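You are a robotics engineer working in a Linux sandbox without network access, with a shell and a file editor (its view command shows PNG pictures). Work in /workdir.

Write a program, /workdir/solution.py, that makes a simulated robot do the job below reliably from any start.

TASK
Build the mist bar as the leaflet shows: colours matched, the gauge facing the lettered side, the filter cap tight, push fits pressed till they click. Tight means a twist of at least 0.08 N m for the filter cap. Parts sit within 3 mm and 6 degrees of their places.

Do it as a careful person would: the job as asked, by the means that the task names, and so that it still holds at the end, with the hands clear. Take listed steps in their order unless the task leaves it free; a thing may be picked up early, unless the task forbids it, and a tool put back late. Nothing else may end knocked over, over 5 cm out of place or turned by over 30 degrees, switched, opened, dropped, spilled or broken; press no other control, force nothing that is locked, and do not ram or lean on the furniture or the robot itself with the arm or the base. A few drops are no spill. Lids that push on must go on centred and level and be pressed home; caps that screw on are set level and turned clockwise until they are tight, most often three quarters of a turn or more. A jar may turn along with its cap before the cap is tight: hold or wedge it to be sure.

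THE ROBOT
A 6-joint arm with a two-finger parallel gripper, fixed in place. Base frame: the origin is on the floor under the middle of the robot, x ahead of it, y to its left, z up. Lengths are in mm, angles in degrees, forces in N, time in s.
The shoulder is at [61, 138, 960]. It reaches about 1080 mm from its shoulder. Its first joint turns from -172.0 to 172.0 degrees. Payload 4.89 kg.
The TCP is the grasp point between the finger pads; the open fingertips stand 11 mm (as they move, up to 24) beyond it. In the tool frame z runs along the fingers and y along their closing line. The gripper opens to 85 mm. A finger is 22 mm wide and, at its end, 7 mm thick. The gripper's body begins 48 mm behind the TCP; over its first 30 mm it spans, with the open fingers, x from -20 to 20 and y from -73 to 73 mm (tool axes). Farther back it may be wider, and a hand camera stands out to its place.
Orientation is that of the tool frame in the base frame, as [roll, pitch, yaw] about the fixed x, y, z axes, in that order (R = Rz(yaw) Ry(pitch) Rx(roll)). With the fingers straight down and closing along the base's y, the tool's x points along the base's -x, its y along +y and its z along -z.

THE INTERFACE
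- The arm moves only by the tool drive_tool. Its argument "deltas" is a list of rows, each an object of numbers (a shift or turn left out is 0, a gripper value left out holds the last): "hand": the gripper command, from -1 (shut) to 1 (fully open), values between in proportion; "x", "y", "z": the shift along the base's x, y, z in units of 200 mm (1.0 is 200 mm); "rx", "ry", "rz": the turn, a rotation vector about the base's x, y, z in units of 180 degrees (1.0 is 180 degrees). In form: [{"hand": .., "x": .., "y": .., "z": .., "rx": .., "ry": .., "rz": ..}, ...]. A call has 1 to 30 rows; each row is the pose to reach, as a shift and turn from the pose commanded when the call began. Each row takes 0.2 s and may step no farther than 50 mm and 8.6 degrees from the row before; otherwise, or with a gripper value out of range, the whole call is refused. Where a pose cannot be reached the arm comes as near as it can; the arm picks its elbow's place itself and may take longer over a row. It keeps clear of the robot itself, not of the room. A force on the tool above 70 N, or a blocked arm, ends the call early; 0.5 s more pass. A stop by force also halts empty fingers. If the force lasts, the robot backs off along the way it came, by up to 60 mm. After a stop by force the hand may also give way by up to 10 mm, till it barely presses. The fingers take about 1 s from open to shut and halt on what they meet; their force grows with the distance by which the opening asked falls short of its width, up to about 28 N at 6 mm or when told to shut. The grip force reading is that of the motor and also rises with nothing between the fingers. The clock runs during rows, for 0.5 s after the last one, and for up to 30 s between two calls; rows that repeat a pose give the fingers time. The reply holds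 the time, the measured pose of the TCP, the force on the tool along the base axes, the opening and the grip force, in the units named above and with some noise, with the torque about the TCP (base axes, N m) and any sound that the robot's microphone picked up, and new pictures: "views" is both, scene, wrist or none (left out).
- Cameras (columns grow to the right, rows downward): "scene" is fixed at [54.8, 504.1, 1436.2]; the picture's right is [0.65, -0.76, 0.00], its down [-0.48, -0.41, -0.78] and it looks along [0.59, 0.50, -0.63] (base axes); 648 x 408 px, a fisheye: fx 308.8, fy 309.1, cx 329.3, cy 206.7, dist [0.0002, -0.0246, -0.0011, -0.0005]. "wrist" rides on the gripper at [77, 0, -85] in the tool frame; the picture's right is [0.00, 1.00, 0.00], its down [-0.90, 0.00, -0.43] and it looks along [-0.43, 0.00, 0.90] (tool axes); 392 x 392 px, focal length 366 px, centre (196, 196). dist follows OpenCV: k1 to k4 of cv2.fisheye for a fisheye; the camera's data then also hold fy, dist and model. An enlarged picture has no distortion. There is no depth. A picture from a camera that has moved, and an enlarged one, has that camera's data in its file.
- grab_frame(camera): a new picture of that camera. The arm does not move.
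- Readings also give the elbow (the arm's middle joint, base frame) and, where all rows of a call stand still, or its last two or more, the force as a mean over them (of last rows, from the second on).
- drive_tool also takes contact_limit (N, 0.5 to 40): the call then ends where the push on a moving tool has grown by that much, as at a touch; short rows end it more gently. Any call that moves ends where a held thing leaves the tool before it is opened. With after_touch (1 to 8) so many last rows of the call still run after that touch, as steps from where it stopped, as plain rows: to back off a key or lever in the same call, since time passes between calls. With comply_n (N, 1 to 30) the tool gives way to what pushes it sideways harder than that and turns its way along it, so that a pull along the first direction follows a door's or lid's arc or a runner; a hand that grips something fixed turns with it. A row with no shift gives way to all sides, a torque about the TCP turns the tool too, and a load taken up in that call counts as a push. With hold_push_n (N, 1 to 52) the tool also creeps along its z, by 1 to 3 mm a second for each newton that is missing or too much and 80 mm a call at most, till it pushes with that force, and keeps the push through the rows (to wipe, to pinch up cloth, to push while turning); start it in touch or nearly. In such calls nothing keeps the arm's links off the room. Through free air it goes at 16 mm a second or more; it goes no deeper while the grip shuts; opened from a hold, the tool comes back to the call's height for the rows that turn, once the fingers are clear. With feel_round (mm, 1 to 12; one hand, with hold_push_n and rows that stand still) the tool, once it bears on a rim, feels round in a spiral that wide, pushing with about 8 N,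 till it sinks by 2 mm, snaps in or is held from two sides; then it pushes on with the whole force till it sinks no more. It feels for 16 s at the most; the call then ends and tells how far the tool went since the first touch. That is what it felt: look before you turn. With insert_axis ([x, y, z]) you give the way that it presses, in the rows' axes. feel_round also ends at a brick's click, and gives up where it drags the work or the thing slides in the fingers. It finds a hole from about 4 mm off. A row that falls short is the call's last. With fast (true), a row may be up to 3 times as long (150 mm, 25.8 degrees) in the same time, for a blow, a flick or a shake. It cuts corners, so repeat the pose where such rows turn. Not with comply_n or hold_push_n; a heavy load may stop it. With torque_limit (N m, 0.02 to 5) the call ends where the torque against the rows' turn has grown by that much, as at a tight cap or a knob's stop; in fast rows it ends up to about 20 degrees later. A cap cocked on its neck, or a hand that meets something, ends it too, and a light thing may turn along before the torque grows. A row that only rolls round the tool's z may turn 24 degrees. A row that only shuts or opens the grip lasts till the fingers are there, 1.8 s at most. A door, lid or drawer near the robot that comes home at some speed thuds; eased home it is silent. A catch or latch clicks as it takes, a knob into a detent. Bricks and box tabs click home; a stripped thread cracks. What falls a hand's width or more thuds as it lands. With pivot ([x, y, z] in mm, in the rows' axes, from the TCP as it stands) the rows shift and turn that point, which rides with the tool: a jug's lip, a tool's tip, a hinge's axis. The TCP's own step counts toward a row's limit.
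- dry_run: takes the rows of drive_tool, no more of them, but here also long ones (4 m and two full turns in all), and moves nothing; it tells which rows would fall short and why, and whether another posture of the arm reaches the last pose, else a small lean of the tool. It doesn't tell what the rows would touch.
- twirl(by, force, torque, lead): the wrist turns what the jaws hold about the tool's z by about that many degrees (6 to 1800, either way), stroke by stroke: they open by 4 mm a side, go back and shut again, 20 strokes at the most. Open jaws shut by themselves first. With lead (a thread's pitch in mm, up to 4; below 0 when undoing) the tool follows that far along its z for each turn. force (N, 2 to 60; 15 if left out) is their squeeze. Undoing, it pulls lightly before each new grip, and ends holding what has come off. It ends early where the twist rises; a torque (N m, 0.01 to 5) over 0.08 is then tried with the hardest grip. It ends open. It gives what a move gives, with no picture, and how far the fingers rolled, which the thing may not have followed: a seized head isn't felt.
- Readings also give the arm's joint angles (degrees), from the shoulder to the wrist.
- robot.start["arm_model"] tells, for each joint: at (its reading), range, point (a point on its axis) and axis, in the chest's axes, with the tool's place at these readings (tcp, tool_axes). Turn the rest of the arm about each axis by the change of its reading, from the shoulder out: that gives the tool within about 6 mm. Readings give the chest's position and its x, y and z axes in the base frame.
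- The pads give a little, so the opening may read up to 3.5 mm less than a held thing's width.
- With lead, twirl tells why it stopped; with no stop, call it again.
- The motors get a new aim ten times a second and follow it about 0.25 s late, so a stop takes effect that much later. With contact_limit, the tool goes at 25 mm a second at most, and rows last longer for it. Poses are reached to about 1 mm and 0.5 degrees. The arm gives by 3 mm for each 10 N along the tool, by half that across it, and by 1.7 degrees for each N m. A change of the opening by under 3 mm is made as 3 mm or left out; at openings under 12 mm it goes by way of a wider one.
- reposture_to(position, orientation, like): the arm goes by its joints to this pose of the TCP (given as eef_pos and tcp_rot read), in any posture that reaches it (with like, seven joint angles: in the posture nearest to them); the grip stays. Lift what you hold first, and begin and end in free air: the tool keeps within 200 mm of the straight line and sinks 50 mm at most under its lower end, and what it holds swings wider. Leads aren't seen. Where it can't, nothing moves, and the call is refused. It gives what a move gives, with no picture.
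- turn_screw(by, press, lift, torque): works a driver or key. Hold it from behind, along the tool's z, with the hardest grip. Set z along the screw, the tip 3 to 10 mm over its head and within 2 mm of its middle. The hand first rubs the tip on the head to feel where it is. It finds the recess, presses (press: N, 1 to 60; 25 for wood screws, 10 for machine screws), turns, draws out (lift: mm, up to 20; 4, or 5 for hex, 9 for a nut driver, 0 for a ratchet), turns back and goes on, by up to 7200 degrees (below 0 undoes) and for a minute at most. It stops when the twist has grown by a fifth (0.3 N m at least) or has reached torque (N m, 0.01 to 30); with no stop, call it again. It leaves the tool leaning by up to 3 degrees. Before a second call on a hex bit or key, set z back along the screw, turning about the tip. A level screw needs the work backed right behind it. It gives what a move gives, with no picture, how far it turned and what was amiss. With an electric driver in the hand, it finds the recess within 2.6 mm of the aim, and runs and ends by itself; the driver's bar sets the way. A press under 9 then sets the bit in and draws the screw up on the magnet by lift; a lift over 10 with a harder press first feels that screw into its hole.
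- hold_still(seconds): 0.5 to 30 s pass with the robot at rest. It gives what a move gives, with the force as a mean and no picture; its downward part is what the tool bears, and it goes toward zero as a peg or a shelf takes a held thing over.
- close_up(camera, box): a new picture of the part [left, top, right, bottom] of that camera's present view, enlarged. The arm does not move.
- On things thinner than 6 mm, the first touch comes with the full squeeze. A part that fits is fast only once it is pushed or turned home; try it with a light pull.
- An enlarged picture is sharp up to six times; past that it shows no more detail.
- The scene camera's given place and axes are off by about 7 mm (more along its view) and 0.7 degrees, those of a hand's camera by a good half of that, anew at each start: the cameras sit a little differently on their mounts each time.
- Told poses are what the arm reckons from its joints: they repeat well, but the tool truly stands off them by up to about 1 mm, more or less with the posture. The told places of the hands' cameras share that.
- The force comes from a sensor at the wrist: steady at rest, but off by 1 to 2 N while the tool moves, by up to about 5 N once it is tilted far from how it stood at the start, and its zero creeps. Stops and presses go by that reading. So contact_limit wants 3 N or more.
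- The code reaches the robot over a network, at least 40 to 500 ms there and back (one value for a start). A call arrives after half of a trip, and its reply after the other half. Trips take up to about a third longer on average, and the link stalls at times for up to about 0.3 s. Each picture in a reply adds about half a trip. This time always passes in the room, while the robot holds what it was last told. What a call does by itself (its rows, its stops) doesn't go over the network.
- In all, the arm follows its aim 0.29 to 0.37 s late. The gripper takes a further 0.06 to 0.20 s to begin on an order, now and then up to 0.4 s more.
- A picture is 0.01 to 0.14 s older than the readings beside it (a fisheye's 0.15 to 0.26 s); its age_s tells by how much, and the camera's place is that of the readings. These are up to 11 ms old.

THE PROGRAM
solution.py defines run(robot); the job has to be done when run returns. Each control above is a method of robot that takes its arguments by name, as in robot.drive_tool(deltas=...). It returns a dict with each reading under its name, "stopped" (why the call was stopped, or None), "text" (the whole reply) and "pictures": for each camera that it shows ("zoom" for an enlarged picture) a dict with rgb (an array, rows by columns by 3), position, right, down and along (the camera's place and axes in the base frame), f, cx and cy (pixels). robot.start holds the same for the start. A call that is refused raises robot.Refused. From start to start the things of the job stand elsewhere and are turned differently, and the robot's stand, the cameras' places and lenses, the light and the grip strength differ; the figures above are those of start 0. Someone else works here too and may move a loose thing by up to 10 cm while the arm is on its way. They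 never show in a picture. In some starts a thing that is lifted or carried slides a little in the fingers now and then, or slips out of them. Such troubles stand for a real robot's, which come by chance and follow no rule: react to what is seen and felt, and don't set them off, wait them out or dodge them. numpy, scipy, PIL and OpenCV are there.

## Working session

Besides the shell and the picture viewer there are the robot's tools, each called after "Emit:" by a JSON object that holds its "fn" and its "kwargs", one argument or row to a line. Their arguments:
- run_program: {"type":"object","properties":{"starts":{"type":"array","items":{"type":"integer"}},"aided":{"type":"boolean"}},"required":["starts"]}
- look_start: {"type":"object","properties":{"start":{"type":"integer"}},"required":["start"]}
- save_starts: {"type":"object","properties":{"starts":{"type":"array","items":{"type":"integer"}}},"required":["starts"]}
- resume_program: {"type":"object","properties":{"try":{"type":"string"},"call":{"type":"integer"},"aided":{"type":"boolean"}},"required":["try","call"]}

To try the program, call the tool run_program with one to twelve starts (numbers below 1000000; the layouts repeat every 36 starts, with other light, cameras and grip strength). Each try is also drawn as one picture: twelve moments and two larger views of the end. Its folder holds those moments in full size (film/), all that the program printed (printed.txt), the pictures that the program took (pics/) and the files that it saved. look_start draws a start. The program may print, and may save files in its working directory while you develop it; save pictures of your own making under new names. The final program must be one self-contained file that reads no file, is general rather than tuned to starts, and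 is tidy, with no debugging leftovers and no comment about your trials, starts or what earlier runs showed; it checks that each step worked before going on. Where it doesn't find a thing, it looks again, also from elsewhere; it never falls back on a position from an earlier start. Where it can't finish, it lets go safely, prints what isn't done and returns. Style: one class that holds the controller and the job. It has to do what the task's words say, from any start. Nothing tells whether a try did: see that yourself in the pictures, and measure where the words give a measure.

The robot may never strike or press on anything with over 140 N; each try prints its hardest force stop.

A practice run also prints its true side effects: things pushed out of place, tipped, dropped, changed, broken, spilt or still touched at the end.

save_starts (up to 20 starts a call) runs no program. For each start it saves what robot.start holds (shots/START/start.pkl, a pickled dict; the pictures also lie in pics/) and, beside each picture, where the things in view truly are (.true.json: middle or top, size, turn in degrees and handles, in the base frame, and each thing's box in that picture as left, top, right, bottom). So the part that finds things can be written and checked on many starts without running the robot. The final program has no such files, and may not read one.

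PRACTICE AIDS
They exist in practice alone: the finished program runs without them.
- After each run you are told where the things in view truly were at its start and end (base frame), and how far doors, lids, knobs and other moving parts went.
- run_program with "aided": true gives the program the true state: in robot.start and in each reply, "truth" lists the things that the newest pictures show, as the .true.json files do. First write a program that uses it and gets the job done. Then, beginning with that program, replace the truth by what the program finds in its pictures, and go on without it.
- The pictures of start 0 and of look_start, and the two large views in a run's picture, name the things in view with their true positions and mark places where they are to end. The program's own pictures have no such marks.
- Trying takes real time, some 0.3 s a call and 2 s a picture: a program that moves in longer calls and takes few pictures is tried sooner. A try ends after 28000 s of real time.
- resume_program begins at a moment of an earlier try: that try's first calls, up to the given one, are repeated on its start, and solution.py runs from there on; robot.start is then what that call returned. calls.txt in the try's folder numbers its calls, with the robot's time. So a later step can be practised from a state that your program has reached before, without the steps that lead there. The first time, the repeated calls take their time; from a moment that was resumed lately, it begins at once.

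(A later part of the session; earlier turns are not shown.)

```bash
cd /workdir && cat src/b_vision.py
```

```text
# ---------------------------------------------------------------- height map of the bench, in the board's frame

MAP_HALF = (800, 600)


def cells(board, points):
    local = (points[..., :2] - board[:2, 3]) @ board[:2, :2]
    return tuple(np.clip(local[..., k] + MAP_HALF[k] + 0.5, 0, 2 * MAP_HALF[k] - 1).astype(np.intp) for k in (1, 0))


def spread_out(image, radius):
    return cv2.dilate(image, cv2.getStructuringElement(cv2.MORPH_ELLIPSE, (2 * radius + 1,) * 2))


def terrain(board, things):
    """Heights of the bench and of the (shape, pose) things: as they are, and with margins for hand and arm."""
    y, x = np.ogrid[-MAP_HALF[1]:MAP_HALF[1], -MAP_HALF[0]:MAP_HALF[0]]
    ground = np.where((abs(x) <= BOARD_HALF[0]) & (abs(y) <= BOARD_HALF[1]), 0, -BOARD_THICKNESS).astype(np.float32)
    solids = np.full_like(ground, -100)
    for hx, hy, half, height in HOLDERS:
        solids[(abs(x - hx) <= half) & (abs(y - hy) <= half)] = height
    for thing, T in things:
        points = apply(T, thing.skin)
        np.maximum.at(solids, cells(board, points), (points[:, 2] - board[2, 3]).astype(np.float32))
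    solids = cv2.morphologyEx(solids, cv2.MORPH_CLOSE, np.ones((3, 3), np.uint8))
    room = np.full_like(ground, -100)
    for zone, height in (((x > 445) & (y < 1e3), 40), ((x < -520) & (y > -90), 200), ((abs(x) < 260) & (y > 290), 270),
                         ((abs(x) > 660) & (y > -90), 400)):
        room[zone] = height
    exact, level = np.maximum(ground, solids), np.float32(board[2, 3])
    near = np.maximum(spread_out(exact, 2), room)
    wide = np.maximum(np.maximum(spread_out(ground, 5), spread_out(solids, 6) + 4), room)
    return Record(board=board, exact=exact + level, near=near + level, wide=wide + level,
                  arm=cv2.dilate(near, np.ones((101, 101), np.uint8)) + level)


def headroom(land, layer, T, points):
    """The least height of the points, carried by the poses T, over a layer of the terrain."""
    placed = apply(T.astype(np.float32), points)
    return (placed[..., 2] - getattr(land, layer)[cells(land.board, placed)]).min(-1)


def arm_headroom(land, T):
    points = np.nan_to_num(arm(T)[1])
    return (points[..., 2] - land.arm[cells(land.board, points)]).min(-1) - 62


def out_of_sight(land, points, eye):
    ray = points[:, None] + unit(eye - points)[:, None] * np.arange(1.5, 110, 2.0)[:, None]
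    return (ray[..., 2] < land.exact[cells(land.board, ray)] - 1).any(1)


# ---------------------------------------------------------------- pictures

BOARD_HUES = np.array([0.2, 0.33])


def make_view(picture, mount, gap):
    axes = Rotation.from_matrix(np.column_stack([picture[k] for k in ('right', 'down', 'along')])).as_matrix()
    told, rgb = pose(picture['position'], axes), np.asarray(picture['rgb'], np.float32)
    smooth = cv2.GaussianBlur(rgb, (0, 0), 0.8)
    r, g, b = np.log(smooth + 25).transpose(2, 0, 1)
    view = Record(told=told, camera=told @ mount, f=picture['f'], centre=np.array([picture['cx'], picture['cy']]) - 0.5,
                  rgb=rgb, smooth=smooth, tint=np.dstack([r - g, g - b, g / 4]), size=np.array(rgb.shape[1::-1]))
    fingers = [apply(told @ inverse(CAMERA), np.array(list(product(*box)))) for box in hand_boxes(gap)[:6]]
    view.fingers = paint(view, fingers)
    return view


def project(view, points):
    local = (points - view.camera[:3, 3]) @ view.camera[:3, :3]
    return local[..., :2] / np.maximum(local[..., 2:], 5.0) * view.f + view.centre


def on_plane(view, pixel, z):
    ray = view.camera[:3, :3] @ np.append((pixel - view.centre) / view.f, 1)
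    return view.camera[:3, 3] + ray * (z - view.camera[2, 3]) / ray[2]


def scale_at(view, point):
    return view.f / ((point - view.camera[:3, 3]) @ view.camera[:3, 2])


def sample(image, pixels, outside=0.0):
    pixels = pixels.astype(np.float32)
    return cv2.remap(image, pixels[..., 0], pixels[..., 1], cv2.INTER_LINEAR, borderValue=(outside,) * 4)


def paint(view, clouds):
    """The part of the picture that the convex hulls of the point clouds cover."""
    mask = np.zeros(view.size[::-1], np.uint8)
    for cloud in clouds:
        hull = cv2.convexHull(np.round(project(view, cloud) * 8).astype(np.int32))
        cv2.fillConvexPoly(mask, hull, 1, shift=3)
    return mask


def silhouette(view, things):
    return paint(view, [apply(T, cloud) for thing, T in things for cloud, _ in thing.bands])


def plane_grid(frame, half_x, half_y, step):
    x, y = np.meshgrid(np.arange(-half_x, half_x + 1e-6, step), np.arange(-half_y, half_y + 1e-6, step))
    return apply(frame, np.dstack([x, y, 0 * x]))


def ramp(value, no, yes):
    return np.clip(2 * (value - no) / (yes - no) - 1, -1, 1).astype(np.float32)


def hues(view):
    """Red over green and green over blue, as logarithms: shadows drop out of them."""
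    r, g, b = np.log(view.smooth + 10).transpose(2, 0, 1)
    return np.dstack([r - g, g - b])


def evidence(view, colour, wood=BOARD_HUES):
    """For each pixel, from -1 to 1: does it show that colour?  The board's hues set the white balance."""
    rg, gb = (hues(view) - wood + BOARD_HUES).transpose(2, 0, 1)
    signs = {'red': [(rg - gb, 0.1, 0.45)],
             'blue': [(rg + gb, 0.08, -0.22)],
             'green': [(rg, -0.02, -0.25), (gb, -0.1, 0.05)],
             'yellow': [(gb, 0.45, 0.75), (rg, 0.65, 0.45)],
             'brass': [(gb, 0.38, 0.6), (rg, 0.7, 0.5)],
             'wood': [(rg + gb, 0.38, 0.48), (rg, 0.55, 0.45), (gb, 0.6, 0.5), (rg, 0.05, 0.12)],
             'grey': [(rg + gb, 0.48, 0.3), (rg + gb, -0.2, -0.02), (rg, -0.15, -0.05), (view.smooth[..., 0], 254, 244)]}
    return np.min([ramp(*sign) for sign in signs[colour]], 0)


# ---------------------------------------------------------------- fitting outlines

def buried(thing, points):
    hit = np.zeros(points.shape[:-1], bool)
    for s in thing.solids:
        q = apply(inverse(s.frame), points)
        radius = np.interp(np.arctan2(q[..., 1], q[..., 0]), s.bearings, s.radii, period=2 * np.pi)
        hit |= ((length(q[..., :2]) < radius * np.interp(q[..., 2], s.height, s.scale) - 0.3)
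                & (q[..., 2] > s.height[0] + 0.2) & (q[..., 2] < s.height[-1] - 0.2))
    return hit


def outline(view, thing, T, land):
    """Which edge samples of the thing show in the view: silhouettes and seams that nothing hides."""
    eye = view.camera[:3, 3]
    sight = unit(apply(inverse(T), eye) - thing.points)
    left, right = (thing.left * sight).sum(1) > 0, (thing.right * sight).sum(1) > 0
    index = np.flatnonzero((left != right) | (left & thing.seam))
    pixels = project(view, apply(T, thing.points[index]))
    framed = ((pixels > 4) & (pixels < view.size - 5)).all(1)
    index, (columns, rows) = index[framed], np.round(pixels[framed]).astype(int).T
    index = index[view.fingers[rows, columns] == 0]
    rays = thing.points[index, None] + sight[index, None] * np.arange(0.7, 45, 1.2)[:, None]
    index = index[~buried(thing, rays).any(1)]
    return index if land is None else index[~out_of_sight(land, apply(T, thing.points[index]), eye)]


def find_edges(view, thing, T, index, reach):
    """Looks across the outline, `reach` mm each way, for the edge that the picture shows."""
    points = apply(T, thing.points[index])
    pixels, scale = project(view, points), scale_at(view, points)
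    along = unit(project(view, points + 0.1 * thing.tangents[index] @ T[:3, :3].T) - pixels)
    across = np.column_stack([along[:, 1], -along[:, 0]])
    width = max(reach * np.median(scale), 2.5)
    steps = np.arange(-width - 1, width + 1.01, 0.5)
    line = np.clip(pixels[:, None] + across[:, None] * steps[:, None], 0, view.size - 1)
    steps = steps[2:-2]
    contrast, sharp = (length(p[:, 4:] - p[:, :-4]) for p in (sample(view.tint, line), sample(view.rgb, line)))
    best = (contrast * np.exp(-0.5 * (steps / width) ** 2)).argmax(1)
    sharp *= abs(steps - steps[best][:, None]) < 2.1
    sharp = np.maximum(sharp - 0.6 * sharp.max(1, keepdims=True), 0) + 1e-9
    offset = (sharp * steps).sum(1) / sharp.sum(1)
    seen = contrast[np.arange(len(best)), best] > 0.04
    return Record(view=view, points=thing.points[index], pixels=pixels + across * offset[:, None],
                  across=across / scale[:, None], weight=thing.span[index] * seen, span=thing.span[index])


def fit(views, thing, start, leeway, reaches, land=None, mount=None):
    """Moves a pose till the thing's outline lies on the edges in the views.

    `leeway` tells how far the start may be off (x, y, z and the turns about them).  With `mount`, the camera's
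    seat on the hand is solved for too.  The quality is the share of the outline that lies on an edge.
    """
    centre = shift(*apply(start, thing.centre))
    leeway = np.array(list(leeway) + ([] if mount is None else [5, 5, 5, 0.6, 0.6, 0.6]), float)

    def settle(x):
        seat = None if mount is None else mount @ shift(*x[6:9]) @ turn(*x[9:])
        for view in views if mount is not None else ():
            view.camera = view.told @ seat
        return centre @ shift(*x[:3]) @ turn(*x[3:6]) @ inverse(centre) @ start, seat

    def misses(x):
        T = settle(x)[0]
        return np.concatenate([((project(e.view, apply(T, e.points)) - e.pixels) * e.across).sum(1) for e in edges])

    x, quality, shown = np.zeros(len(leeway)), 0.0, 0.0
    for reach in reaches:
        T = settle(x)[0]
        outlines = [(view, outline(view, thing, T, land)) for view in views]
        edges = [find_edges(view, thing, T, index, reach) for view, index in outlines if len(index) > 5]
        if not edges:
            quality = 0.0
            break
        miss, weight = misses(x), np.concatenate([e.weight for e in edges])
        slope = np.stack([(misses(x + 0.01 * d) - miss) / 0.01 for d in np.eye(len(x))], 1)
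        step, noise = np.zeros_like(x), 0.2 + 0.3 * reach
        for _ in range(4):
            trust = weight / noise ** 2 / (1 + ((miss + slope @ step) / (0.3 * reach)) ** 2)
            step = -np.linalg.solve(slope.T @ (slope * trust[:, None]) + np.diag(leeway ** -2.0),
                                    slope.T @ (trust * miss) + x / leeway ** 2)
        x, shown = x + step, sum(e.span.sum() for e in edges)
        quality = (weight * np.exp(-((miss + slope @ step) / (0.5 * reach)) ** 2)).sum() / shown
    T, seat = settle(x)
    return Record(pose=T, mount=seat, quality=quality, shown=shown)


# ---------------------------------------------------------------- finding things

def spot_manifold(view, heights):
    """The likeliest manifold in the view: a red and a blue ring on a metal bar, level at one of the heights."""
    step, best = 2.5, Record(score=-np.inf)
    distance = length(np.stack(np.mgrid[-8:9, -8:9], -1)) * step
    ring, around = (distance > 7) & (distance < 12.5), (distance > 16) & (distance < 20.5)
    kernel = (ring / ring.sum() - around / around.sum()).astype(np.float32) / 2
    colours = [evidence(view, colour) for colour in ('red', 'blue')] + [ramp(abs(hues(view).sum(2)), 0.45, 0.15)]

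    def ahead(image, yaw, x):
        offset = -x / step * turn(z=yaw)[:2, 0]
        return cv2.warpAffine(image, np.column_stack([np.eye(2), offset]), image.shape[::-1])

    for z in heights:
        grid = plane_grid(shift(*on_plane(view, view.size / 2, z)), 450, 450, step)
        red, blue, metal = (sample(image, project(view, grid), -1.0) for image in colours)
        red, blue, metal = cv2.filter2D(red, -1, kernel), cv2.filter2D(blue, -1, kernel), cv2.blur(metal, (7, 7))
        for yaw in range(0, 360, 3):
            score = (np.minimum(ahead(red, yaw, RINGS['red']), ahead(blue, yaw, RINGS['blue']))
                     + 0.1 * (metal + sum(ahead(metal, yaw, x) for x in (-50, 50, 100))))
            if score.max() > best.score:
                origin = grid[np.unravel_index(score.argmax(), score.shape)]
                best = Record(score=score.max(), pose=shift(*origin) @ turn(z=yaw))
    return best


def spot_board(views, manifold):
    """The board under the manifold: the rectangle of its size that is lighter than what lies around it."""
    step, best = 3.0, Record(score=-1.0)
    half_x, half_y = (round(half / step) for half in BOARD_HALF)
    middle = manifold[:3, 3] - MANIFOLD_HEIGHT * UP
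    for yaw in azimuth(middle) - 90 + np.arange(-45, 45, 1.0):
        frame = shift(*middle) @ turn(z=yaw)
        grid = plane_grid(frame, 660, 330, step)
        rises, count = np.zeros((2,) + grid.shape[:2], np.float32), 1e-3
        for view in views:
            light = sample(np.where(view.fingers, np.nan, 4 * view.tint[..., 2]), project(view, grid), np.nan)
            slopes = np.clip(np.gradient(light), -0.04, 0.04)
            rises, count = rises + np.nan_to_num(slopes), count + np.isfinite(slopes)
        long_sides = cv2.blur(rises[0] / count[0], (2 * half_x, 1))
        short_sides = cv2.blur(rises[1] / count[1], (1, 2 * half_y))
        score = (np.roll(long_sides, half_y, 0) - np.roll(long_sides, -half_y, 0)
                 + np.roll(short_sides, half_x, 1) - np.roll(short_sides, -half_x, 1)) / 0.16
        score, grid = (a[half_y:-half_y, half_x:-half_x] for a in (score, grid))
        if score.max() > best.score:
            centre = grid[np.unravel_index(score.argmax(), score.shape)]
            best = Record(score=score.max(), pose=shift(*centre) @ turn(z=yaw))
    return best


def board_hues(views, board):
    grid = plane_grid(board, *BOARD_HALF, 5)
    seen = np.concatenate([sample(np.where((view.fingers | (view.smooth[..., 0] > 245))[..., None], np.nan, hues(view)),
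                                  project(view, grid), np.nan).reshape(-1, 2) for view in views])
    return np.nanmedian(seen, 0)


def agreement(views, images, grid):
    """The mean of the images at the points of the grid, over the views that show them."""
    values = np.array([sample(image, project(view, grid), np.nan) for view, image in zip(views, images)])
    return np.nansum(values, 0) / (np.isfinite(values).sum(0) + 0.3)


def bench_outline(views, board, wood):
    """The corners of the wooden top round the board: the rectangle in which the wood ends most sharply."""
    images = [np.where(view.fingers, np.nan, evidence(view, 'wood', wood)) for view in views]
    best, step, inner = Record(sharpness=-1.0), 2.0, 80
    for yaw in np.arange(-12, 12.1, 0.5):
        frame = board @ shift(z=-BOARD_THICKNESS) @ turn(z=yaw)
        reaches, sharpness = [], 0.0
        for side, (out, along) in enumerate([BOARD_HALF, BOARD_HALF[::-1]] * 2):
            strip = plane_grid(frame @ turn(z=90 * side) @ shift(x=out + 60), inner, along, step)
            profile = np.append(agreement(views, images, strip).mean(0), -np.ones(4))
            edge = np.argmax(profile < 0.7 * profile[:10].mean())
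            reaches.append(out + 60 - inner + step * edge)
            sharpness += (profile[edge - 2] - profile[edge + 2]) * (edge < inner)
        if sharpness > best.sharpness:
            right, far, left, near = reaches
            corners = np.array([(right, far, 0), (-left, far, 0), (-left, -near, 0), (right, -near, 0)])
            best = Record(sharpness=sharpness, corners=apply(frame, corners))
    return best.corners


def unexplained(view, bench, things):
    """Where the view shows the bench top, clear of the fingers and of the things that are known."""
    rim = np.concatenate([np.linspace(a, b, 12) for a, b in zip(bench.corners, np.roll(bench.corners, 1, 0))])
    rim = rim[(rim - view.camera[:3, 3]) @ view.camera[:3, 2] > 40]
    taken = spread_out(silhouette(view, things) | view.fingers, int(2.5 * scale_at(view, bench.corners.mean(0))) % 12 + 2)
    return (paint(view, [rim]) > 0) & (taken == 0)


def find_blobs(views, bench, things, colours):
    """Places on the bench where the views agree on a colour that the known things don't account for."""
    masks, blobs = [unexplained(view, bench, things) for view in views], []
    grids = [plane_grid(bench.board @ shift(z=z), BOARD_HALF[0] + 130, BOARD_HALF[1] + 130, 2) for z in (-4, 8, 20, 36, 52)]
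    for colour in colours:
        images = [np.where(mask, evidence(view, colour, bench.wood), np.nan) for view, mask in zip(views, masks)]
        scores = np.array([cv2.GaussianBlur(agreement(views, images, grid), (0, 0), 2) for grid in grids])
        best = scores.max(0)
        for row, column in np.argwhere((best == spread_out(best, 8)) & (best > 0.05)):
            blobs.append(Record(colour=colour, score=best[row, column],
                                point=grids[scores[:, row, column].argmax()][row, column]))
    return sorted(blobs, key=lambda blob: -blob.score)


def coarse(view, images, point):
    """The view and its images at about a pixel to the mm."""
    size = np.maximum(view.size * min(1 / scale_at(view, point), 1), 32).astype(int)
    ratio = size[0] / view.size[0]
    small = Record(camera=view.camera, f=view.f * ratio, centre=(view.centre + 0.5) * ratio - 0.5, size=size)
    return small, [cv2.resize(image, tuple(size), interpolation=cv2.INTER_AREA) for image in images]


def stencils(view, thing, T):
    body, brass = (paint(view, [apply(T, cloud[::3]) for cloud, material in thing.bands if material == wanted])
                   for wanted in ('body', 'brass'))
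    return body.astype(np.float32), (brass > body).astype(np.float32)


def appraise(found, part, shots, board):
    """Adds to a fit how well it covers the part's colours, and its merit, which is less if it is sunk in the bench."""
    layers = [pair for small, images in shots for pair in zip(images, stencils(small, part.shape, found.pose))]
    gain = sum((image * stencil).sum() for image, stencil in layers)
    found.cover = gain / (1 + sum((abs(image) * stencil).sum() for image, stencil in layers))
    points = apply(inverse(board) @ found.pose, part.shape.points)
    sunk = (np.where((abs(points[:, :2]) + 4 < BOARD_HALF).all(1), 0, -BOARD_THICKNESS) - points[:, 2]).max()
    found.merit, found.part = gain * (0.2 + found.quality) / max(1, sunk / 2), part
    return found


def colour_shots(views, part, point, bench, things):
    masks = [unexplained(view, bench, things) for view in views]
    return [coarse(view, [mask * evidence(view, c, bench.wood) for c in (part.colour, 'brass')], point)
            for view, mask in zip(views, masks)]


def recognise(views, part, point, bench, land, things):
    """The pose near the point in which the part best explains the views: by its colours, then by its edges."""
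    thing, shots = part.shape, colour_shots(views, part, point, bench, things)
    levels = bench.board[2, 3] + np.arange(-6, 72, 2.5)
    grid = np.concatenate([plane_grid(shift(*point[:2], z), 27, 27, 1.5) for z in levels])
    pixels, support = [project(small, grid) for small, _ in shots], land.wide[cells(land.board, grid)]

    def guess(T):
        score = 0
        for (small, images), at in zip(shots, pixels):
            masks = stencils(small, thing, shift(*on_plane(small, small.size // 2, point[2])) @ T)
            x, y, w, h = cv2.boundingRect(sum(masks).astype(np.uint8))
            score += sample(sum(cv2.filter2D(image, -1, mask[y:y + h, x:x + w], anchor=(w // 2, h // 2),
                                             borderType=cv2.BORDER_CONSTANT)
                                for image, mask in zip(images, masks) if mask.any()),
                            at + (x + w // 2, y + h // 2) - small.size // 2)
        low = grid[..., 2] + apply(T, thing.points)[:, 2].min()
        score = np.where((low > bench.board[2, 3] - BOARD_THICKNESS - 3) & (low < support + 6), score, -np.inf)
        return score.max(), shift(*grid.reshape(-1, 3)[score.argmax()]) @ T

    fits = []
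    for tilt, spin in product((0, 24, 48, 70, 90, 110, 132, 156, 180), part.looks):
        bearings = np.linspace(0, 360, max(1, round(24 * np.sin(np.radians(tilt)))), endpoint=False)
        start = max((guess(turn(z=b) @ turn(y=tilt) @ turn(z=spin) @ shift(*-thing.centre)) for b in bearings),
                    key=lambda pair: pair[0])[1]
        starts = [start @ turn(z=phase) for phase in part.phases] + [start @ end_over_end(thing)] * (tilt == 90)
        fits += [fit(views, thing, T, (4, 4, 4, 15, 15, 15), (4, 3, 2, 1.2), land) for T in starts]
    fits = sorted((appraise(found, part, shots, bench.board) for found in fits), key=lambda found: -found.merit)
    fits = [fit(views, thing, found.pose, (4, 4, 4, 15, 15, 15), (3, 2, 1.5, 1, 0.7), land) for found in fits[:3]]
    return max((appraise(found, part, shots, bench.board) for found in fits), key=lambda found: found.merit)


def settled(thing, T, board):
    """The pose, set square on the board or the bench where it nearly is so."""
    up, centre = T[2, :3], shift(*thing.centre)
    square = unit(np.where(abs(up) < 0.09, 0, up))
    T = T @ centre @ turn(*np.degrees(np.cross(square, up))) @ inverse(centre)
    low = apply(T, thing.points)[:, 2].min() - board[2, 3]
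    return next((shift(z=level - low) @ T for level in (0, -BOARD_THICKNESS) if abs(level - low) < 3), T)


def face_forward(gauge, views, board):
    """The gauge's pose with -y out of its face: the dial is much whiter than the bench, the back is darker."""
    votes = 0.0
    for view, side in product(views, (1, -1)):
        face = gauge @ DIAL @ turn(x=90 * side) @ shift(z=9)
        facing = unit(view.camera[:3, 3] - face[:3, 3]) @ face[:3, 2]
        dial, around = (np.nanmedian(sample(view.smooth[..., 2], project(view, grid), np.nan)) for grid in
                        (plane_grid(face, 11, 11, 1), plane_grid(shift(*face[:2, 3], board[2, 3]), 45, 45, 3)))
        votes += side * max(facing, 0) * np.clip(np.nan_to_num(np.log(dial / around)), -0.5, 0.5)
    return gauge if votes > 0 else gauge @ turn(z=180)
```

```bash
cd /workdir && cat src/b2_plan.py && cat src/dev_log.py
```

```text
# ---------------------------------------------------------------- choosing grasps

def raised(T, height):
    return shift(z=height) @ T


def in_batches(function, poses):
    return np.concatenate([function(poses[k:k + 100]) for k in range(0, len(poses), 100)] + [np.zeros(0)])


def lookalikes(part, T):
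    """The poses in which the part looks as it does at T; a round part's begin with its y level."""
    first = np.degrees(np.arctan2(T[2, 1], T[2, 0])) if part.step < 45 else 0
    flips = [np.eye(4)] + [end_over_end(part.shape)] * part.reversible
    return np.array([T @ turn(z=first + spin) @ flip for spin in range(0, 360, part.step) for flip in flips])


def pinches(part, T):
    """Grasps from above in any direction: good enough to take the part out of a tight or a far place."""
    thing, heading, grasps = part.shape, np.degrees(np.arctan2(T[1, 2], T[0, 2])), []
    for along, yaw, lean in product((-0.35, 0, 0.35), range(0, 360, 15), (-40, -20, 0, 20, 40)):
        anchor = apply(T, thing.centre + along * thing.radius * UP)
        frame = inverse(T) @ shift(*anchor) @ turn(z=heading + yaw) @ turn(y=lean) @ DOWN
        points = apply(inverse(frame), thing.skin[::3])
        for side, depth in product((-8, -5, 0, 5, 8), (3, 5.5)):
            inside = np.minimum(PAD_HALF_WIDTH - abs(points[:, 0] - side), depth - points[:, 2])
            under, inside = points[inside > 0], inside[inside > 0]
            if len(under) < 20:
                continue
            low, high = under[:, 1].min(), under[:, 1].max()
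            touches = [under[:, 1] < low + 0.4, under[:, 1] > high - 0.4]
            hold = min(inside[touch].max() for touch in touches)
            a, b = (under[touch].mean(0) for touch in touches)
            askew, width = length((a - b)[::2]) / (high - low), round(high - low)
            if hold > 2.4 and askew < 0.45 and 14 < width < FULL_GAP - 7:
                grasps.append(Record(pose=frame @ shift(side, (low + high) / 2, depth - fingertip(width)), width=width,
                                     cost=2 + 6 / hold + 6 * askew))
    return grasps


def hand_cost(tools, width, without, within):
    """What it costs to open and shut the hand at these poses (inf where it can't), and how wide to open it.

    The terrain is given without the part and with it.
    """
    q = np.nan_to_num(arm(tools)[0])
    tilt, skew = angle(tools[:, :3, 2], -UP), abs(angle(tools[:, :3, 1], UP) - 90)
    cost = (tilt / 45) ** 2 + skew / 12 + (q[:, 5] / 150) ** 4 + np.maximum(25 - q[:, 2], 0) / 15
    free = np.flatnonzero((tilt < 72) & (skew < 33) & reachable(tools) & reachable(raised(tools, 55)))
    free = free[arm_headroom(without, tools[free]) > 0]
    shut = hand_points(width)
    free = free[in_batches(lambda T: headroom(without, 'near', T, shut), tools[free]) > 1]
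    best, opening = np.full(len(tools), np.inf), np.zeros(len(tools))
    for slack, surcharge in ((16, 0), (9, 1.0)):
        gap = min(width + slack, FULL_GAP)
        hand = hand_points(gap)
        room = in_batches(lambda T: headroom(within, 'near', T, hand), tools[free])
        index, room = free[room > 1], room[room > 1]
        margin = in_batches(lambda T: headroom(without, 'wide', T, hand), tools[index])
        total = cost[index] + surcharge + np.maximum(4 - room, 0) / 3 + np.clip(1 - margin, 0, 2.5)
        better = total < best[index]
        best[index[better]], opening[index[better]] = total[better], gap
        free = free[best[free] > cost[free] + 1.0]
    return best, opening


def holds(part, grasps, T, board, things):
    """For each grasp, the best way to use it on the part at T: its cost, the part's pose and the opening."""
    without, within = terrain(board, things), terrain(board, things + [(part.shape, T)])
    poses, widths = lookalikes(part, T), np.array([grasp.width for grasp in grasps])
    tools = poses @ np.array([grasp.pose for grasp in grasps])[:, None]
    cost, opening = np.zeros((2,) + tools.shape[:2])
    for width in set(widths):
        group = widths == width
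        results = hand_cost(tools[group].reshape(-1, 4, 4), width, without, within)
        cost[group], opening[group] = (result.reshape(-1, len(poses)) for result in results)
    best = cost.argmin(1)
    return Record(cost=cost.min(1), poses=poses[best], openings=opening[np.arange(len(best)), best])


def free_spots(land, near):
    """Two open places on the board, within easy reach and not far from a point."""
    grid = plane_grid(land.board, *BOARD_HALF, 4)
    clear = np.pad(land.wide[cells(land.board, grid)] < land.board[2, 3] + 1, 1)
    room = 4 * cv2.distanceTransform(clear.astype(np.uint8), cv2.DIST_L2, 3)[1:-1, 1:-1]
    merit = np.minimum(room, 65) - abs(length(grid - SHOULDER) - 680) / 12 - length(grid - near) / 40
    merit[room < 38] -= 100
    first = grid.reshape(-1, 3)[merit.argmax()]
    merit[length(grid - first) < 150] = -np.inf
    return [first, grid.reshape(-1, 3)[merit.argmax()]]


def resting_poses(part, spot):
    """The ways in which the part can be laid down at the spot."""
    lying = [turn(z=azimuth(spot) + bearing) @ turn(x=side) for bearing in range(0, 360, 45)
             for side in ((90, -90) if part.step == 360 else (90,))]
    poses = [T @ shift(*-part.shape.centre) for T in lying + [np.eye(4)] * part.stands]
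    return [shift(*spot - apply(T, part.shape.points)[:, 2].min() * UP) @ T for T in poses]


def next_hop(costs, grasp_costs):
    """From the first stop, the next stop and the grasp on the cheapest way to the last one, and that way's cost."""
    hops = costs[:, None] + costs + grasp_costs
    fares = hops.min(2) + 4
    rest = np.append(fares[:-1, -1], 0)
    for _ in range(2):
        rest = np.minimum(rest, (fares + rest).min(1))
    stop = 1 + (fares[0] + rest)[1:].argmin()
    return stop, hops[0, stop].argmin(), fares[0, stop] + rest[stop]


def plan_move(part, T, seat, board, things, jitter):
    """The next move of a part on its way from T to its seat: a grasp, and where to put the part with it."""
    def cheapest(grasps, stops):
        options = [holds(part, grasps, stop, board, things) for stop in stops]
        grasp_costs = np.array([grasp.cost for grasp in grasps]) + jitter(len(grasps))
        costs = np.array([option.cost for option in options])
        costs[[length((stop - seat)[:2, 3]) < 1 for stop in stops], len(part.grasps):] = np.inf
        stop, k, cost = next_hop(costs, grasp_costs)
        start, end = (Record(pose=o.poses[k], opening=o.openings[k]) for o in (options[0], options[stop]))
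        return Record(grasp=grasps[k], start=start, end=end, cost=cost, final=stop == len(stops) - 1,
                      on_manifold=length((stops[stop] - seat)[:2, 3]) < 1)

    goal = raised(seat, part.short)
    plan = cheapest(part.grasps, [T, goal])
    if plan.cost > 13 and part.shape is GAUGE:
        plan = cheapest(part.grasps, [T, *[raised(seat, 1) @ turn(z=spin) for spin in range(30, 360, 30)], goal])
    for spot in free_spots(terrain(board, things), T[:3, 3]):
        if plan.cost > 13 and (plan.final or plan.cost > 20):
            other = cheapest(part.grasps + pinches(part, T), [T, *resting_poses(part, spot), goal])
            plan = min(plan, other, key=lambda option: option.cost)
    return plan if np.isfinite(plan.cost) else None


import pickle, time, traceback, sys
LOG=open('log.txt','w'); FITS=[]; B=[None]; PICS=[]
def log(*a): print('%6.1f'%B[0].reply['clock'],*a,file=LOG,flush=True)
def r1(v,n=1): return np.round(np.asarray(v,float),n).tolist()
def desc(T): return r1(np.r_[T[:3,3],np.degrees(np.arctan2(T[1,0],T[0,0])),angle(T[:3,2],UP)])
def shapename(s):
    return next((n for n,p in PARTS.items() if p.shape is s),None) or next(n for n,v in globals().items() if v is s)
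_mv=make_view
def make_view(picture,mount,gap):
    v=_mv(picture,mount,gap); d={k:x for k,x in picture.items() if k!='rgb'}; d['png']=cv2.imencode('.png',np.asarray(picture['rgb']))[1]; d['gap']=gap; d['tag']=B[0].reply['clock']; d['mount']=mount
    v.id=len(PICS); PICS.append(d); return v
_fit=fit
def fit(views,thing,start,leeway,reaches,land=None,mount=None):
    f=_fit(views,thing,start,leeway,reaches,land,mount); fr=sys._getframe(1); who=fr.f_code.co_name
    while who.startswith('<'): fr=fr.f_back; who=fr.f_code.co_name
    if who!='recognise':
        FITS.append(dict(who=who,ids=[v.id for v in views],cams=[v.camera.copy() for v in views],masks=[cv2.imencode('.png',v.fingers)[1] for v in views],thing=shapename(thing),start=start,pose=f.pose,q=f.quality,leeway=leeway,reaches=reaches,clock=B[0].reply['clock'],things=[(shapename(s),T) for s,T in B[0].things()] if land is not None else None,board=B[0].board))
        log('  fit#%d'%(len(FITS)-1),who,shapename(thing),'q%.2f'%f.quality,'shown %d'%f.shown,'d',r1(apply(f.pose,thing.centre)-apply(start,thing.centre)),'rot',r1(rotation_between(start,f.pose)))
    return f
_rec=recognise
def recognise(views,part,point,bench,land,things):
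    f=_rec(views,part,point,bench,land,things)
    log('  rec',part.name,'q%.2f c%.2f m%d'%(f.quality,f.cover,f.merit),r1(apply(f.pose,part.shape.centre)),'tilt %d'%angle(f.pose[:3,2],UP),'pics',[v.id for v in views]); return f
class Spy:
    def __init__(s,r): s.r=r; s.start=r.start; s.Refused=r.Refused; s.n=0
    def __getattr__(s,n):
        def call(**k):
            s.n+=1; reply=getattr(s.r,n)(**k); t=reply['text']
            odd=[l for l in t.splitlines() if l.startswith(('heard','stopped')) or 'out of reach' in l or 'felt' in l or 'rolled' in l]
            if odd or 'feel_round' in k: log('    call',s.n,n,'|'.join(odd)[:300] if 'feel_round' not in k else t[-400:].replace('\n','|'),'F',r1(reply['contact_force']),'gap',reply['finger_gap'])
            return reply
        return call
def wrap(name,show=lambda s,a,r:r):
    f=getattr(MistBarBuilder,name)
    def g(s,*a,**k):
        r=f(s,*a,**k)
        try: log('[%d]'%s.robot.n,name,*[x.name for x in a if hasattr(x,'name')],show(s,a,r))
        except Exception as e: log(name,'logerr',e)
        return r
    setattr(MistBarBuilder,name,g)
def showplan(s,a,p):
    if p is None: return None
    tl=[angle((e.pose@p.grasp.pose)[:3,2],-UP) for e in (p.start,p.end)]
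    return 'tilt %d>%d w%.0f cost%.1f open %d,%d %s'%(*tl,p.grasp.width,p.grasp.cost,p.start.opening,p.end.opening,'final' if p.final else 'port' if p.on_manifold else 'halt %s'%desc(p.end.pose))
STATES={}
def snap(s,a,r):
    STATES[s.robot.n]={k:(dict(v) if isinstance(v,dict) else list(v) if isinstance(v,list) else v) for k,v in vars(s).items() if k in('opening','mount','board','bench','manifold','loose','mounted')}
    dump(); return r
def dump(): pickle.dump(dict(pics=PICS,fits=FITS,states=STATES),open('data.pkl','wb'))
for n in ('find_bench','search','pick','tighten','seen_at_seat','find_manifold'): wrap(n)
wrap('add',snap); wrap('get_bearings',lambda s,a,r:(snap(s,a,r),[p.name for p in s.missing()]))
wrap('calibrate',lambda s,a,r:(r,desc(s.manifold),r1(s.mount[:3,3]),r1(rotation_between(np.eye(4),s.mount),2)))
wrap('plan',showplan); wrap('lower',lambda s,a,r:(r1(r),'F',r1(s.force()),'gap',s.reply['finger_gap']))
wrap('nudge',lambda s,a,r:('z',r1(s.reply['eef_pos']),'F',r1(s.force())))
wrap('ease_in',lambda s,a,r:r1(r)); wrap('put',lambda s,a,r:'left at %s'%desc(inverse(s.manifold)@r))
def run(robot):
    b=B[0]=MistBarBuilder(Spy(robot)); t0=time.process_time()
    try:
        if RESUME:
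            b.robot.start=dict(robot.start,pictures={'wrist':dict(f=RESUME[2],cx=196,cy=196,rgb=np.zeros((392,392,3)))})
            vars(b).update(pickle.load(open(RESUME[0],'rb'))['states'][RESUME[1]]); b.robot.n=RESUME[1]
            b.get_bearings=lambda:True; _add=b.add; b.add=lambda p: p.name in b.mounted or _add(p)
        b.build()
    except Exception: traceback.print_exc(); log(traceback.format_exc())
    log('end cpu %.0f'%(time.process_time()-t0)); dump()
RESUME=None
```

```bash
cd /workdir && cat src/c_job.py
```

```text
# ---------------------------------------------------------------- the controller and the job

BENCH_HEIGHTS = (720, 745, 770, 795, 820)
SEARCH_BEARINGS = (40, 15, 65, -10, 90, -35, 115, -60)


class MistBarBuilder:
    def __init__(self, robot):
        self.robot, self.reply = robot, robot.start
        self.opening, self.mount = FULL_GAP, np.eye(4)
        self.board = self.bench = self.manifold = self.held = None
        self.loose, self.mounted, self.maps = {}, [], {}
        self.clicked, self.zero = False, np.zeros(3)
        self.doubts = {name: np.array([grasp.cost for grasp in part.grasps]) for name, part in PARTS.items()}

    # ------------------------------------------------------------ moving

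    def note(self, reply):
        self.reply = reply
        self.clicked |= any(line.startswith('heard') and ('snap' in line or 'click' in line)
                            for line in reply['text'].splitlines())
        return reply

    def tool(self):
        return pose(self.reply['eef_pos'], Rotation.from_euler('xyz', self.reply['tcp_rot'], degrees=True).as_matrix())

    def drive(self, path, **options):
        """Runs through the poses, reckoned from where the tool is.  False if something stopped it."""
        origin = self.tool()
        for first in range(0, len(path), 30):
            rows = [dict(zip(('x', 'y', 'z', 'rx', 'ry', 'rz'),
                             map(float, [*(T[:3, 3] - origin[:3, 3]) / 200, *rotation_between(origin, T) / 180])),
                         hand=float(2 * self.opening / FULL_GAP - 1)) for T in path[first:first + 30]]
            reply = self.note(self.robot.drive_tool(deltas=rows, **options))
            if reply['stopped'] or 'out of reach' in reply['text']:
                return False
            origin = path[first + len(rows) - 1]
        return True

    def move(self, goal, step=25.0, **options):
        return self.drive(straight(self.tool(), goal, step) + [goal], **options)

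    def set_opening(self, gap):
        self.opening = min(gap, FULL_GAP)
        self.drive([self.tool()] * 2)

    def things(self, without=()):
        poses = {name: self.manifold @ PARTS[name].seat for name in self.mounted} | self.loose
        return [(MANIFOLD, self.manifold)] + [(PARTS[name].shape, T) for name, T in poses.items() if name not in without]

    def land(self, without=()):
        things = self.things(without)
        key = b''.join(T.tobytes() for _, T in things) + self.board.tobytes()
        if key not in self.maps:
            self.maps = dict(list(self.maps.items())[-2:])
            self.maps[key] = terrain(self.board, things)
        return self.maps[key]

    def cloud(self):
        """Points on the hand and on what it holds, in the tool frame."""
        other = hand_points(self.opening) if self.held is None else apply(self.held.pose, self.held.shape.skin[::7])
        return np.concatenate([hand_points(self.reply['finger_gap']), other])

    def travel(self, goal):
        """Goes up, over and down to the goal, no higher than the things on the way call for."""
        start, step = self.tool(), 42.0 if self.held is None else 25.0
        z = max(start[2, 3], goal[2, 3])
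        path = swing(start, goal, z, step)
        if self.board is not None:
            land = self.land()
            for _ in range(2):
                z += max(0, 15 - headroom(land, 'wide', path, self.cloud()).min(), -arm_headroom(land, path).min())
                path = swing(start, goal, z, step)
        marks = [start, path[0], *path, path[-1], goal, goal]
        return self.drive([T for a, b in zip(marks, marks[1:]) for T in straight(a, b, 1.15 * step)])

    # ------------------------------------------------------------ looking

    def picture(self, point=None, radius=None):
        """The wrist camera's view, or an enlargement of what lies within the radius of the point."""
        if point is None:
            picture = self.robot.grab_frame(camera='wrist')['pictures']['wrist']
        else:
            lens = self.robot.start['pictures']['wrist']
            whole = Record(camera=self.tool() @ CAMERA @ self.mount, f=lens['f'], centre=np.array([lens['cx'], lens['cy']]))
            size = len(lens['rgb'])
            half = np.clip(radius * scale_at(whole, point), size / 12, size / 2)
            centre = np.clip(project(whole, point), half, size - half)
            box = [float(edge) for edge in np.round([*centre - half, *centre + half], 2)]
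            picture = self.robot.close_up(camera='wrist', box=box)['pictures']['zoom']
        return make_view(picture, self.mount, self.reply['finger_gap'])

    def viewpoints(self, point, distance, leans):
        """Free tool poses from which the camera looks at the point, and the wrist roll of each."""
        options = list(product(range(-150, 151, 15), leans))
        poses = np.array([turn(z=azimuth(point)) @ turn(y=-out) @ turn(x=side) @ turn(z=180 + roll) @ DOWN
                          for roll, (out, side) in options])
        cameras = poses @ CAMERA
        poses[:, :3, 3] = point - distance * cameras[:, :3, 2] - cameras[:, :3, 3]
        land, cloud = self.land(), self.cloud()
        free = (reachable(poses) & (headroom(land, 'wide', poses, cloud) > 25) & (arm_headroom(land, poses) > 0)
                & (apply(poses, cloud)[..., 2].min(1) > self.board[2, 3] + 90))
        return poses[free], np.array([roll for roll, _ in options])[free]

    def lookouts(self, point, distance, count, slant=30):
        """Poses for `count` steep and open views of the point, from well different directions."""
        poses, rolls = self.viewpoints(point, distance, list(product((-20, 0, 15, 30, 45), (-15, 0, 15))))
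        if not len(poses):
            return self.lookouts(point, distance + 40, count) if distance < 600 else []
        sight, land = (poses @ CAMERA)[:, :3, 2], self.land(list(self.loose))
        around = point + 12 * np.r_[np.eye(3), -np.eye(3)[:2]]
        hidden = np.array([out_of_sight(land, around, point - distance * s).mean() for s in sight])
        cost = (np.maximum(angle(sight, -UP) - slant, 0) / 15 + angle(poses[:, :3, 2], -UP) / 60 + abs(rolls) / 200
                + 3 * hidden)
        apart = 4 * np.maximum(1 - angle(sight[:, None], sight) / 45, 0)
        if count == 1:
            return [poses[cost.argmin()]]
        pair = np.unravel_index((cost[:, None] + cost + apart).argmin(), apart.shape)
        return sorted(poses[list(pair)], key=lambda T: length(rotation_between(self.tool(), T)))

    def overview(self, bearing):
        self.travel(shift(*polar(bearing, 530, 1230)) @ turn(z=bearing + 180) @ DOWN @ turn(y=5))
        return self.picture()

    def find_bench(self):
        """Finds the manifold from high up, then the board under it."""
        for bearing in SEARCH_BEARINGS:
            view = self.overview(bearing)
            spot = spot_manifold(view, BENCH_HEIGHTS)
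            if spot.score > 0.8:
                found = fit([view], MANIFOLD, spot.pose, (5, 5, 15, 0.01, 0.01, 3), (6, 4, 3, 2, 2))
                bearing = azimuth(found.pose[:3, 3])
                views = [view] + [self.overview(bearing + side) for side in (-22, 22)]
                board = spot_board(views, found.pose)
                if board.score > 0.7:
                    self.manifold, self.board = found.pose, board.pose
                    return True
        return False

    def calibrate(self):
        """Solves for the camera's seat on the hand and the manifold's pose from many views of the rings."""
        middle = apply(self.manifold, RING_ROW.centre)
        poses, rolls = self.viewpoints(middle, 270, list(product((-25, 0, 25, 45), (-30, 0, 30))))
        keep = (angle((poses @ CAMERA)[:, :3, 2], -UP) < 55) & (abs(rolls) < 130)
        poses, rolls = poses[keep], rolls[keep]
        chosen = [np.argmin(abs(rolls) + angle(poses[:, :3, 2], -UP))]
        while len(chosen) < 9:
            likeness = np.einsum('aij,bij,j->ab', poses[:, :3, :3], poses[chosen, :3, :3], [1, 1, 4])
            chosen.append(likeness.max(1).argmin())
        views = []
        for k in sorted(chosen, key=lambda k: rolls[k]):
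            self.travel(poses[k])
            views.append(self.picture(middle, 90))
        rough = fit(views, MANIFOLD, self.manifold, (6, 6, 12, 0.01, 0.01, 3), (10, 10, 7, 7, 5, 3), mount=np.eye(4))
        fine = fit(views, RING_ROW, rough.pose, (3, 3, 3, 0.01, 0.01, 2), (5, 4, 3, 2, 1, 1, 0.7), mount=rough.mount)
        if fine.quality < 0.5:
            return False
        self.manifold, self.mount = fine.pose, fine.mount
        self.board[2, 3] = self.manifold[2, 3] - MANIFOLD_HEIGHT
        return True

    def look_over(self, points, slant=15):
        """A wide view of each of the points."""
        views, self.opening = [], FULL_GAP
        for point in points:
            for T in self.lookouts(point, 440, 1, slant):
                self.travel(T)
                views.append(self.picture())
        return views

    def sweep(self, columns=4):
        """Views that cover the board and the bench round it."""
        xs = np.linspace(-345, 345, columns)
        return self.look_over(apply(self.board, np.array([(x, -150, 0) for x in xs] + [(x, 90, 0) for x in xs[::-1]])))

    def look_closely(self, point, radius=55):
        views, self.opening = [], FULL_GAP
        for T in self.lookouts(point, 250, 2):
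            self.travel(T)
            views.append(self.picture(point, radius))
        return views

    def get_bearings(self):
        """Finds the bench and the manifold, calibrates the camera and takes stock of the parts."""
        if not any(self.find_bench() and self.calibrate() for _ in range(3)):
            return False
        views = self.sweep()
        self.board = fit(views, BOARD, self.board, (8, 8, 0.01, 0.01, 0.01, 2), (12, 8, 5, 3, 2, 2), self.land()).pose
        wood = board_hues(views, self.board)
        self.bench = Record(board=self.board, wood=wood, corners=bench_outline(views, self.board, wood))
        self.take_stock(views)
        return True

    def missing(self):
        return [part for name, part in PARTS.items() if name not in self.loose and name not in self.mounted]

    def take_stock(self, views):
        """Looks closely at whatever in the views may be a missing part."""
        for blob in find_blobs(views, self.bench, self.things(), {part.colour for part in self.missing()})[:24]:
            explained = any(length(apply(T, thing.skin) - blob.point).min() < 9 for thing, T in self.things())
            if not explained and any(part.colour == blob.colour for part in self.missing()):
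                self.identify(self.look_closely(blob.point), blob.point, blob.colour)

    def identify(self, views, point, colour):
        rivals = [part for name, part in PARTS.items() if part.colour == colour and name not in self.mounted]
        if views:
            found = max((recognise(views, part, point, self.bench, self.land(), self.things()) for part in rivals),
                        key=lambda found: found.merit)
            if found.quality > 0.45 and found.cover > 0.05:
                T = settled(found.part.shape, found.pose, self.board)
                self.loose[found.part.name] = face_forward(T, views, self.board) if found.part.shape is GAUGE else T

    def search(self, part, near):
        """Looks for a part round the place where it was last, then all over the bench."""
        for look in (lambda: self.look_over([] if near is None else [near]), self.sweep, lambda: self.sweep(5)):
            views = look()
            if views:
                self.take_stock(views)
            if part.name in self.loose:
                return True
        return False

    def track_manifold(self, views):
        """Corrects the manifold's pose from the views.  False if it isn't about where it was."""
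        start = raised(self.manifold, self.board[2, 3] + MANIFOLD_HEIGHT - self.manifold[2, 3])
        found = fit(views, MANIFOLD_TOP, start, (1.5, 1.5, 0.15, 0.01, 0.01, 0.7), (4, 3, 2, 1.5, 1, 0.7), self.land())
        if found.quality > 0.4:
            self.manifold = found.pose
        return found.quality > 0.4

    def find_manifold(self):
        """Finds the manifold anew after it has been moved."""
        for slant in (10, 30):
            views = self.look_over([self.manifold[:3, 3]], slant)
            before, self.manifold = self.manifold, spot_manifold(views[0], [self.manifold[2, 3]]).pose
            if self.track_manifold(views + self.look_closely(self.manifold[:3, 3], 130)):
                return True
            self.manifold = before
        return False

    # ------------------------------------------------------------ handling

    def plan(self, part):
        """The next move of a part on its way to its seat: a grasp, and where to put the part with it."""
        seat, things = self.manifold @ part.seat, self.things([part.name])
        stops = [self.loose[part.name], raised(seat, part.short)]
        options = [holds(part, T, self.board, things) for T in stops]
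        stop, grasp, cost = next_hop(np.array([o.cost for o in options]), self.doubts[part.name])
        if cost > 13:
            halts = [T for spot in free_spots(self.land([part.name]), stops[0][:3, 3]) for T in resting_poses(part, spot)]
            if part.shape is GAUGE:
                halts += [raised(seat, 1) @ turn(z=spin) for spin in range(30, 360, 30)]
            stops[1:1], options[1:1] = halts, [holds(part, T, self.board, things) for T in halts]
            stop, grasp, cost = next_hop(np.array([o.cost for o in options]), self.doubts[part.name])
        if not np.isfinite(cost):
            return None
        self.doubts[part.name][grasp] += 0.5
        start, end = (Record(pose=o.poses[grasp], opening=o.openings[grasp]) for o in (options[0], options[stop]))
        return Record(grasp=part.grasps[grasp], start=start, end=end, final=stop == len(stops) - 1,
                      on_manifold=length((stops[stop] - seat)[:2, 3]) < 1)

    def clear_of(self, thing, T, tool, margin):
        """The tool pose, raised till the hand is above the thing."""
        lowest = apply(tool, hand_points(self.opening))[:, 2].min()
        return raised(tool, max(apply(T, thing.points)[:, 2].max() + margin - lowest, 20))

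    def force(self):
        return np.array(self.reply['contact_force']) - self.zero

    def tare(self):
        self.drive([self.tool()] * 3)
        self.zero = np.array(self.reply['contact_force'])

    def lower(self, goal):
        """Goes down to the goal or to the first touch, and tells how far above the goal it ended."""
        self.move(goal, 5, contact_limit=4)
        return self.tool()[2, 3] - goal[2, 3]

    def holding(self):
        return self.held is not None and -4.5 < self.reply['finger_gap'] - self.held.width < 3

    def let_go(self, opening):
        """Opens the fingers and draws them up clear of the part.  Tells where the part was left."""
        thing, T = self.held.shape, self.tool() @ self.held.pose
        self.held = None
        self.set_opening(opening)
        self.move(self.clear_of(thing, T, self.tool(), 12), 12)
        return T

    def pick(self, part, plan):
        """Checks from close above that the part is still there, grips it and lifts it."""
        T, self.opening = self.loose[part.name], plan.start.opening
        goal = plan.start.pose @ plan.grasp.pose
        self.travel(self.clear_of(part.shape, T, goal, 10))
        centre = apply(T, part.shape.centre)
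        views = [self.picture(centre, part.shape.radius + 15)]
        del self.loose[part.name]
        found = fit(views, part.shape, T, (2, 2, 0.1, 0.1, 0.1, 5), (4, 3, 2, 1.5, 1, 0.7), self.land())
        appraise(found, part, colour_shots(views, part, centre, self.bench, self.things()), self.board)
        if found.quality < 0.4 or found.cover < 0 or length(apply(found.pose, part.shape.centre) - centre) > 6:
            return False
        goal = found.pose @ inverse(T) @ goal
        self.move(self.clear_of(part.shape, found.pose, goal, 8))
        short = self.lower(goal)
        if self.reply['stopped']:
            self.move(raised(self.tool(), 1.0))
        self.held = Record(shape=part.shape, width=plan.grasp.width,
                           pose=inverse(self.tool()) @ goal @ inverse(plan.grasp.pose))
        if short < 2.5:
            self.set_opening(0)
            if self.holding() and self.move(raised(self.tool(), 32), 5, contact_limit=6):
                return True
        self.let_go(plan.start.opening)
        return False

    def measure_held(self, part):
        """Corrects the part's pose in the fingers, where it may have slid or swung."""
        tool = self.tool()
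        T = tool @ self.held.pose
        view = self.picture(apply(T, part.shape.centre), part.shape.radius + 10)
        view.camera, view.told = inverse(tool) @ view.camera, inverse(tool) @ view.told
        found = fit([view], part.shape, self.held.pose, (1.5, 0.5, 1.5, 1, 3, 1), (4, 3, 2, 1.5, 1, 0.7, 0.5))
        if found.quality > 0.4:
            self.held.pose = found.pose

    def aim(self, part, plan):
        """Carries the part over its place and measures both.  Gives the tool pose that brings them together."""
        place, local = plan.end.pose, inverse(self.manifold) @ plan.end.pose
        height = part.entry - part.short + 9 if plan.on_manifold else 12
        self.travel(raised(place @ inverse(self.held.pose), height))
        if not self.holding():
            return None
        self.measure_held(part)
        if plan.on_manifold:
            view = self.picture()
            view.fingers |= spread_out(silhouette(view, [(part.shape, self.tool() @ self.held.pose)]), 4)
            self.track_manifold([view])
            place = self.manifold @ local
        goal = place @ inverse(self.held.pose)
        self.move(raised(goal, height - 6), 6)
        return goal

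    def nudge(self, down):
        """One short step down, giving way to what pushes sideways."""
        side = np.clip(0.1 * self.force()[:2], -0.8, 0.8)
        self.drive([shift(*side, -down) @ self.tool()] * 3)

    def ease_in(self, goal, push):
        """Steps down till the goal is reached, the push is, or a click is heard.  Tells how far is left."""
        for _ in range(24):
            left = self.tool()[2, 3] - goal[2, 3]
            if self.clicked or left < 0.3 or self.force()[2] > push or not self.holding():
                break
            self.nudge(min(left + 0.3, 2.0))
        return left

    def ease_off(self):
        for _ in range(6):
            if self.force()[2] > 3:
                self.nudge(-0.3 * self.force()[2])

    def insert(self, part, goal, press):
        """Feels the part into its seat, and with `press` pushes it home."""
        self.tare()
        self.clicked, mouth = False, part.entry - part.short
        self.lower(goal)
        left = self.ease_in(goal, 8)
        if left > mouth - 3.5 and self.holding():
            self.drive([self.tool()] * 2, hold_push_n=10, feel_round=4, insert_axis=[0, 0, -1])
            self.ease_in(goal, 8)
        if press and self.tool()[2, 3] - goal[2, 3] < mouth - 3.5:
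            self.ease_in(raised(goal, -4), 32)
        self.ease_off()

    def put(self, part, plan):
        """Brings the held part to the plan's place and lets go.  Tells where it was left."""
        goal = self.aim(part, plan)
        if goal is not None and plan.on_manifold:
            self.insert(part, goal, plan.final and part.joint == 'push')
        elif goal is not None:
            self.lower(raised(goal, -3))
        return self.let_go(plan.end.opening)

    def tighten(self, cap):
        """Takes the cap from straight above and turns it till the twist rises."""
        top = self.manifold @ shift(FILTER_X, 0, 13 + fingertip(36))
        tools = np.array([top @ turn(z=spin) @ DOWN for spin in range(0, 360, 15)])
        tools = tools[reachable(tools)]
        if not len(tools):
            return False
        goal, self.opening = tools[abs(arm(tools)[0][:, 5]).argmin()], 52.0
        self.travel(raised(goal, 35))
        tight = False
        if self.lower(goal) < 3:
            self.set_opening(0)
            for _ in range(6):
                if not tight:
                    reply = self.note(self.robot.twirl(by=720, force=20, torque=0.2, lead=2))
                    tight = 'rose to the torque' in reply['text']
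        self.set_opening(56)
        self.move(raised(self.tool(), 40), 12)
        return tight

    def seen_at_seat(self, part, fast):
        """Looks whether the part is at its seat.  If it is there but not fast, it counts as loose."""
        point = apply(self.manifold @ part.seat, part.shape.centre)
        views = self.look_closely(point, 75)
        if not self.track_manifold(views) and self.find_manifold():
            views = self.look_closely(apply(self.manifold @ part.seat, part.shape.centre), 75)
        seat = self.manifold @ part.seat
        fits = [fit(views, part.shape, raised(seat, height), (1.5, 1.5, 3, 3, 3, 8), (4, 3, 2, 1.5, 1, 0.7), self.land())
                for height in (0, 6)]
        found = max(fits, key=lambda found: found.quality)
        miss = length(apply(found.pose, part.shape.centre) - apply(seat, part.shape.centre))
        if found.quality > 0.45 and fast and miss < 2.5:
            self.mounted.append(part.name)
        elif found.quality > 0.45:
            self.loose[part.name] = found.pose
        return part.name in self.mounted

    # ------------------------------------------------------------ the job

    def add(self, part):
        """Brings one part to its seat and makes it fast; after a mishap it looks for the part and tries again."""
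        last = None
        for _ in range(9):
            if part.name not in self.loose and not self.search(part, last):
                return False
            last, plan = apply(self.loose[part.name], part.shape.centre), self.plan(part)
            if plan is None:
                del self.loose[part.name]
            elif self.pick(part, plan):
                T = self.put(part, plan)
                last = apply(T, part.shape.centre)
                if not plan.final:
                    self.loose[part.name] = plan.end.pose
                    continue
                fast = self.tighten(part) if part.joint == 'screw' else self.clicked or part.joint == 'drop'
                if self.seen_at_seat(part, fast):
                    return True
        return False

    def withdraw(self):
        self.move(raised(self.tool(), 120))

    def build(self):
        try:
            if self.get_bearings():
                all(self.add(part) for part in PARTS.values())
                self.withdraw()
        except self.robot.Refused as refusal:
            print('The robot refused:', refusal)
        left = [name for name in PARTS if name not in self.mounted]
        print('Not done: ' + ', '.join(left) if left else 'The mist bar is built.')


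def run(robot):
    MistBarBuilder(robot).build()
```

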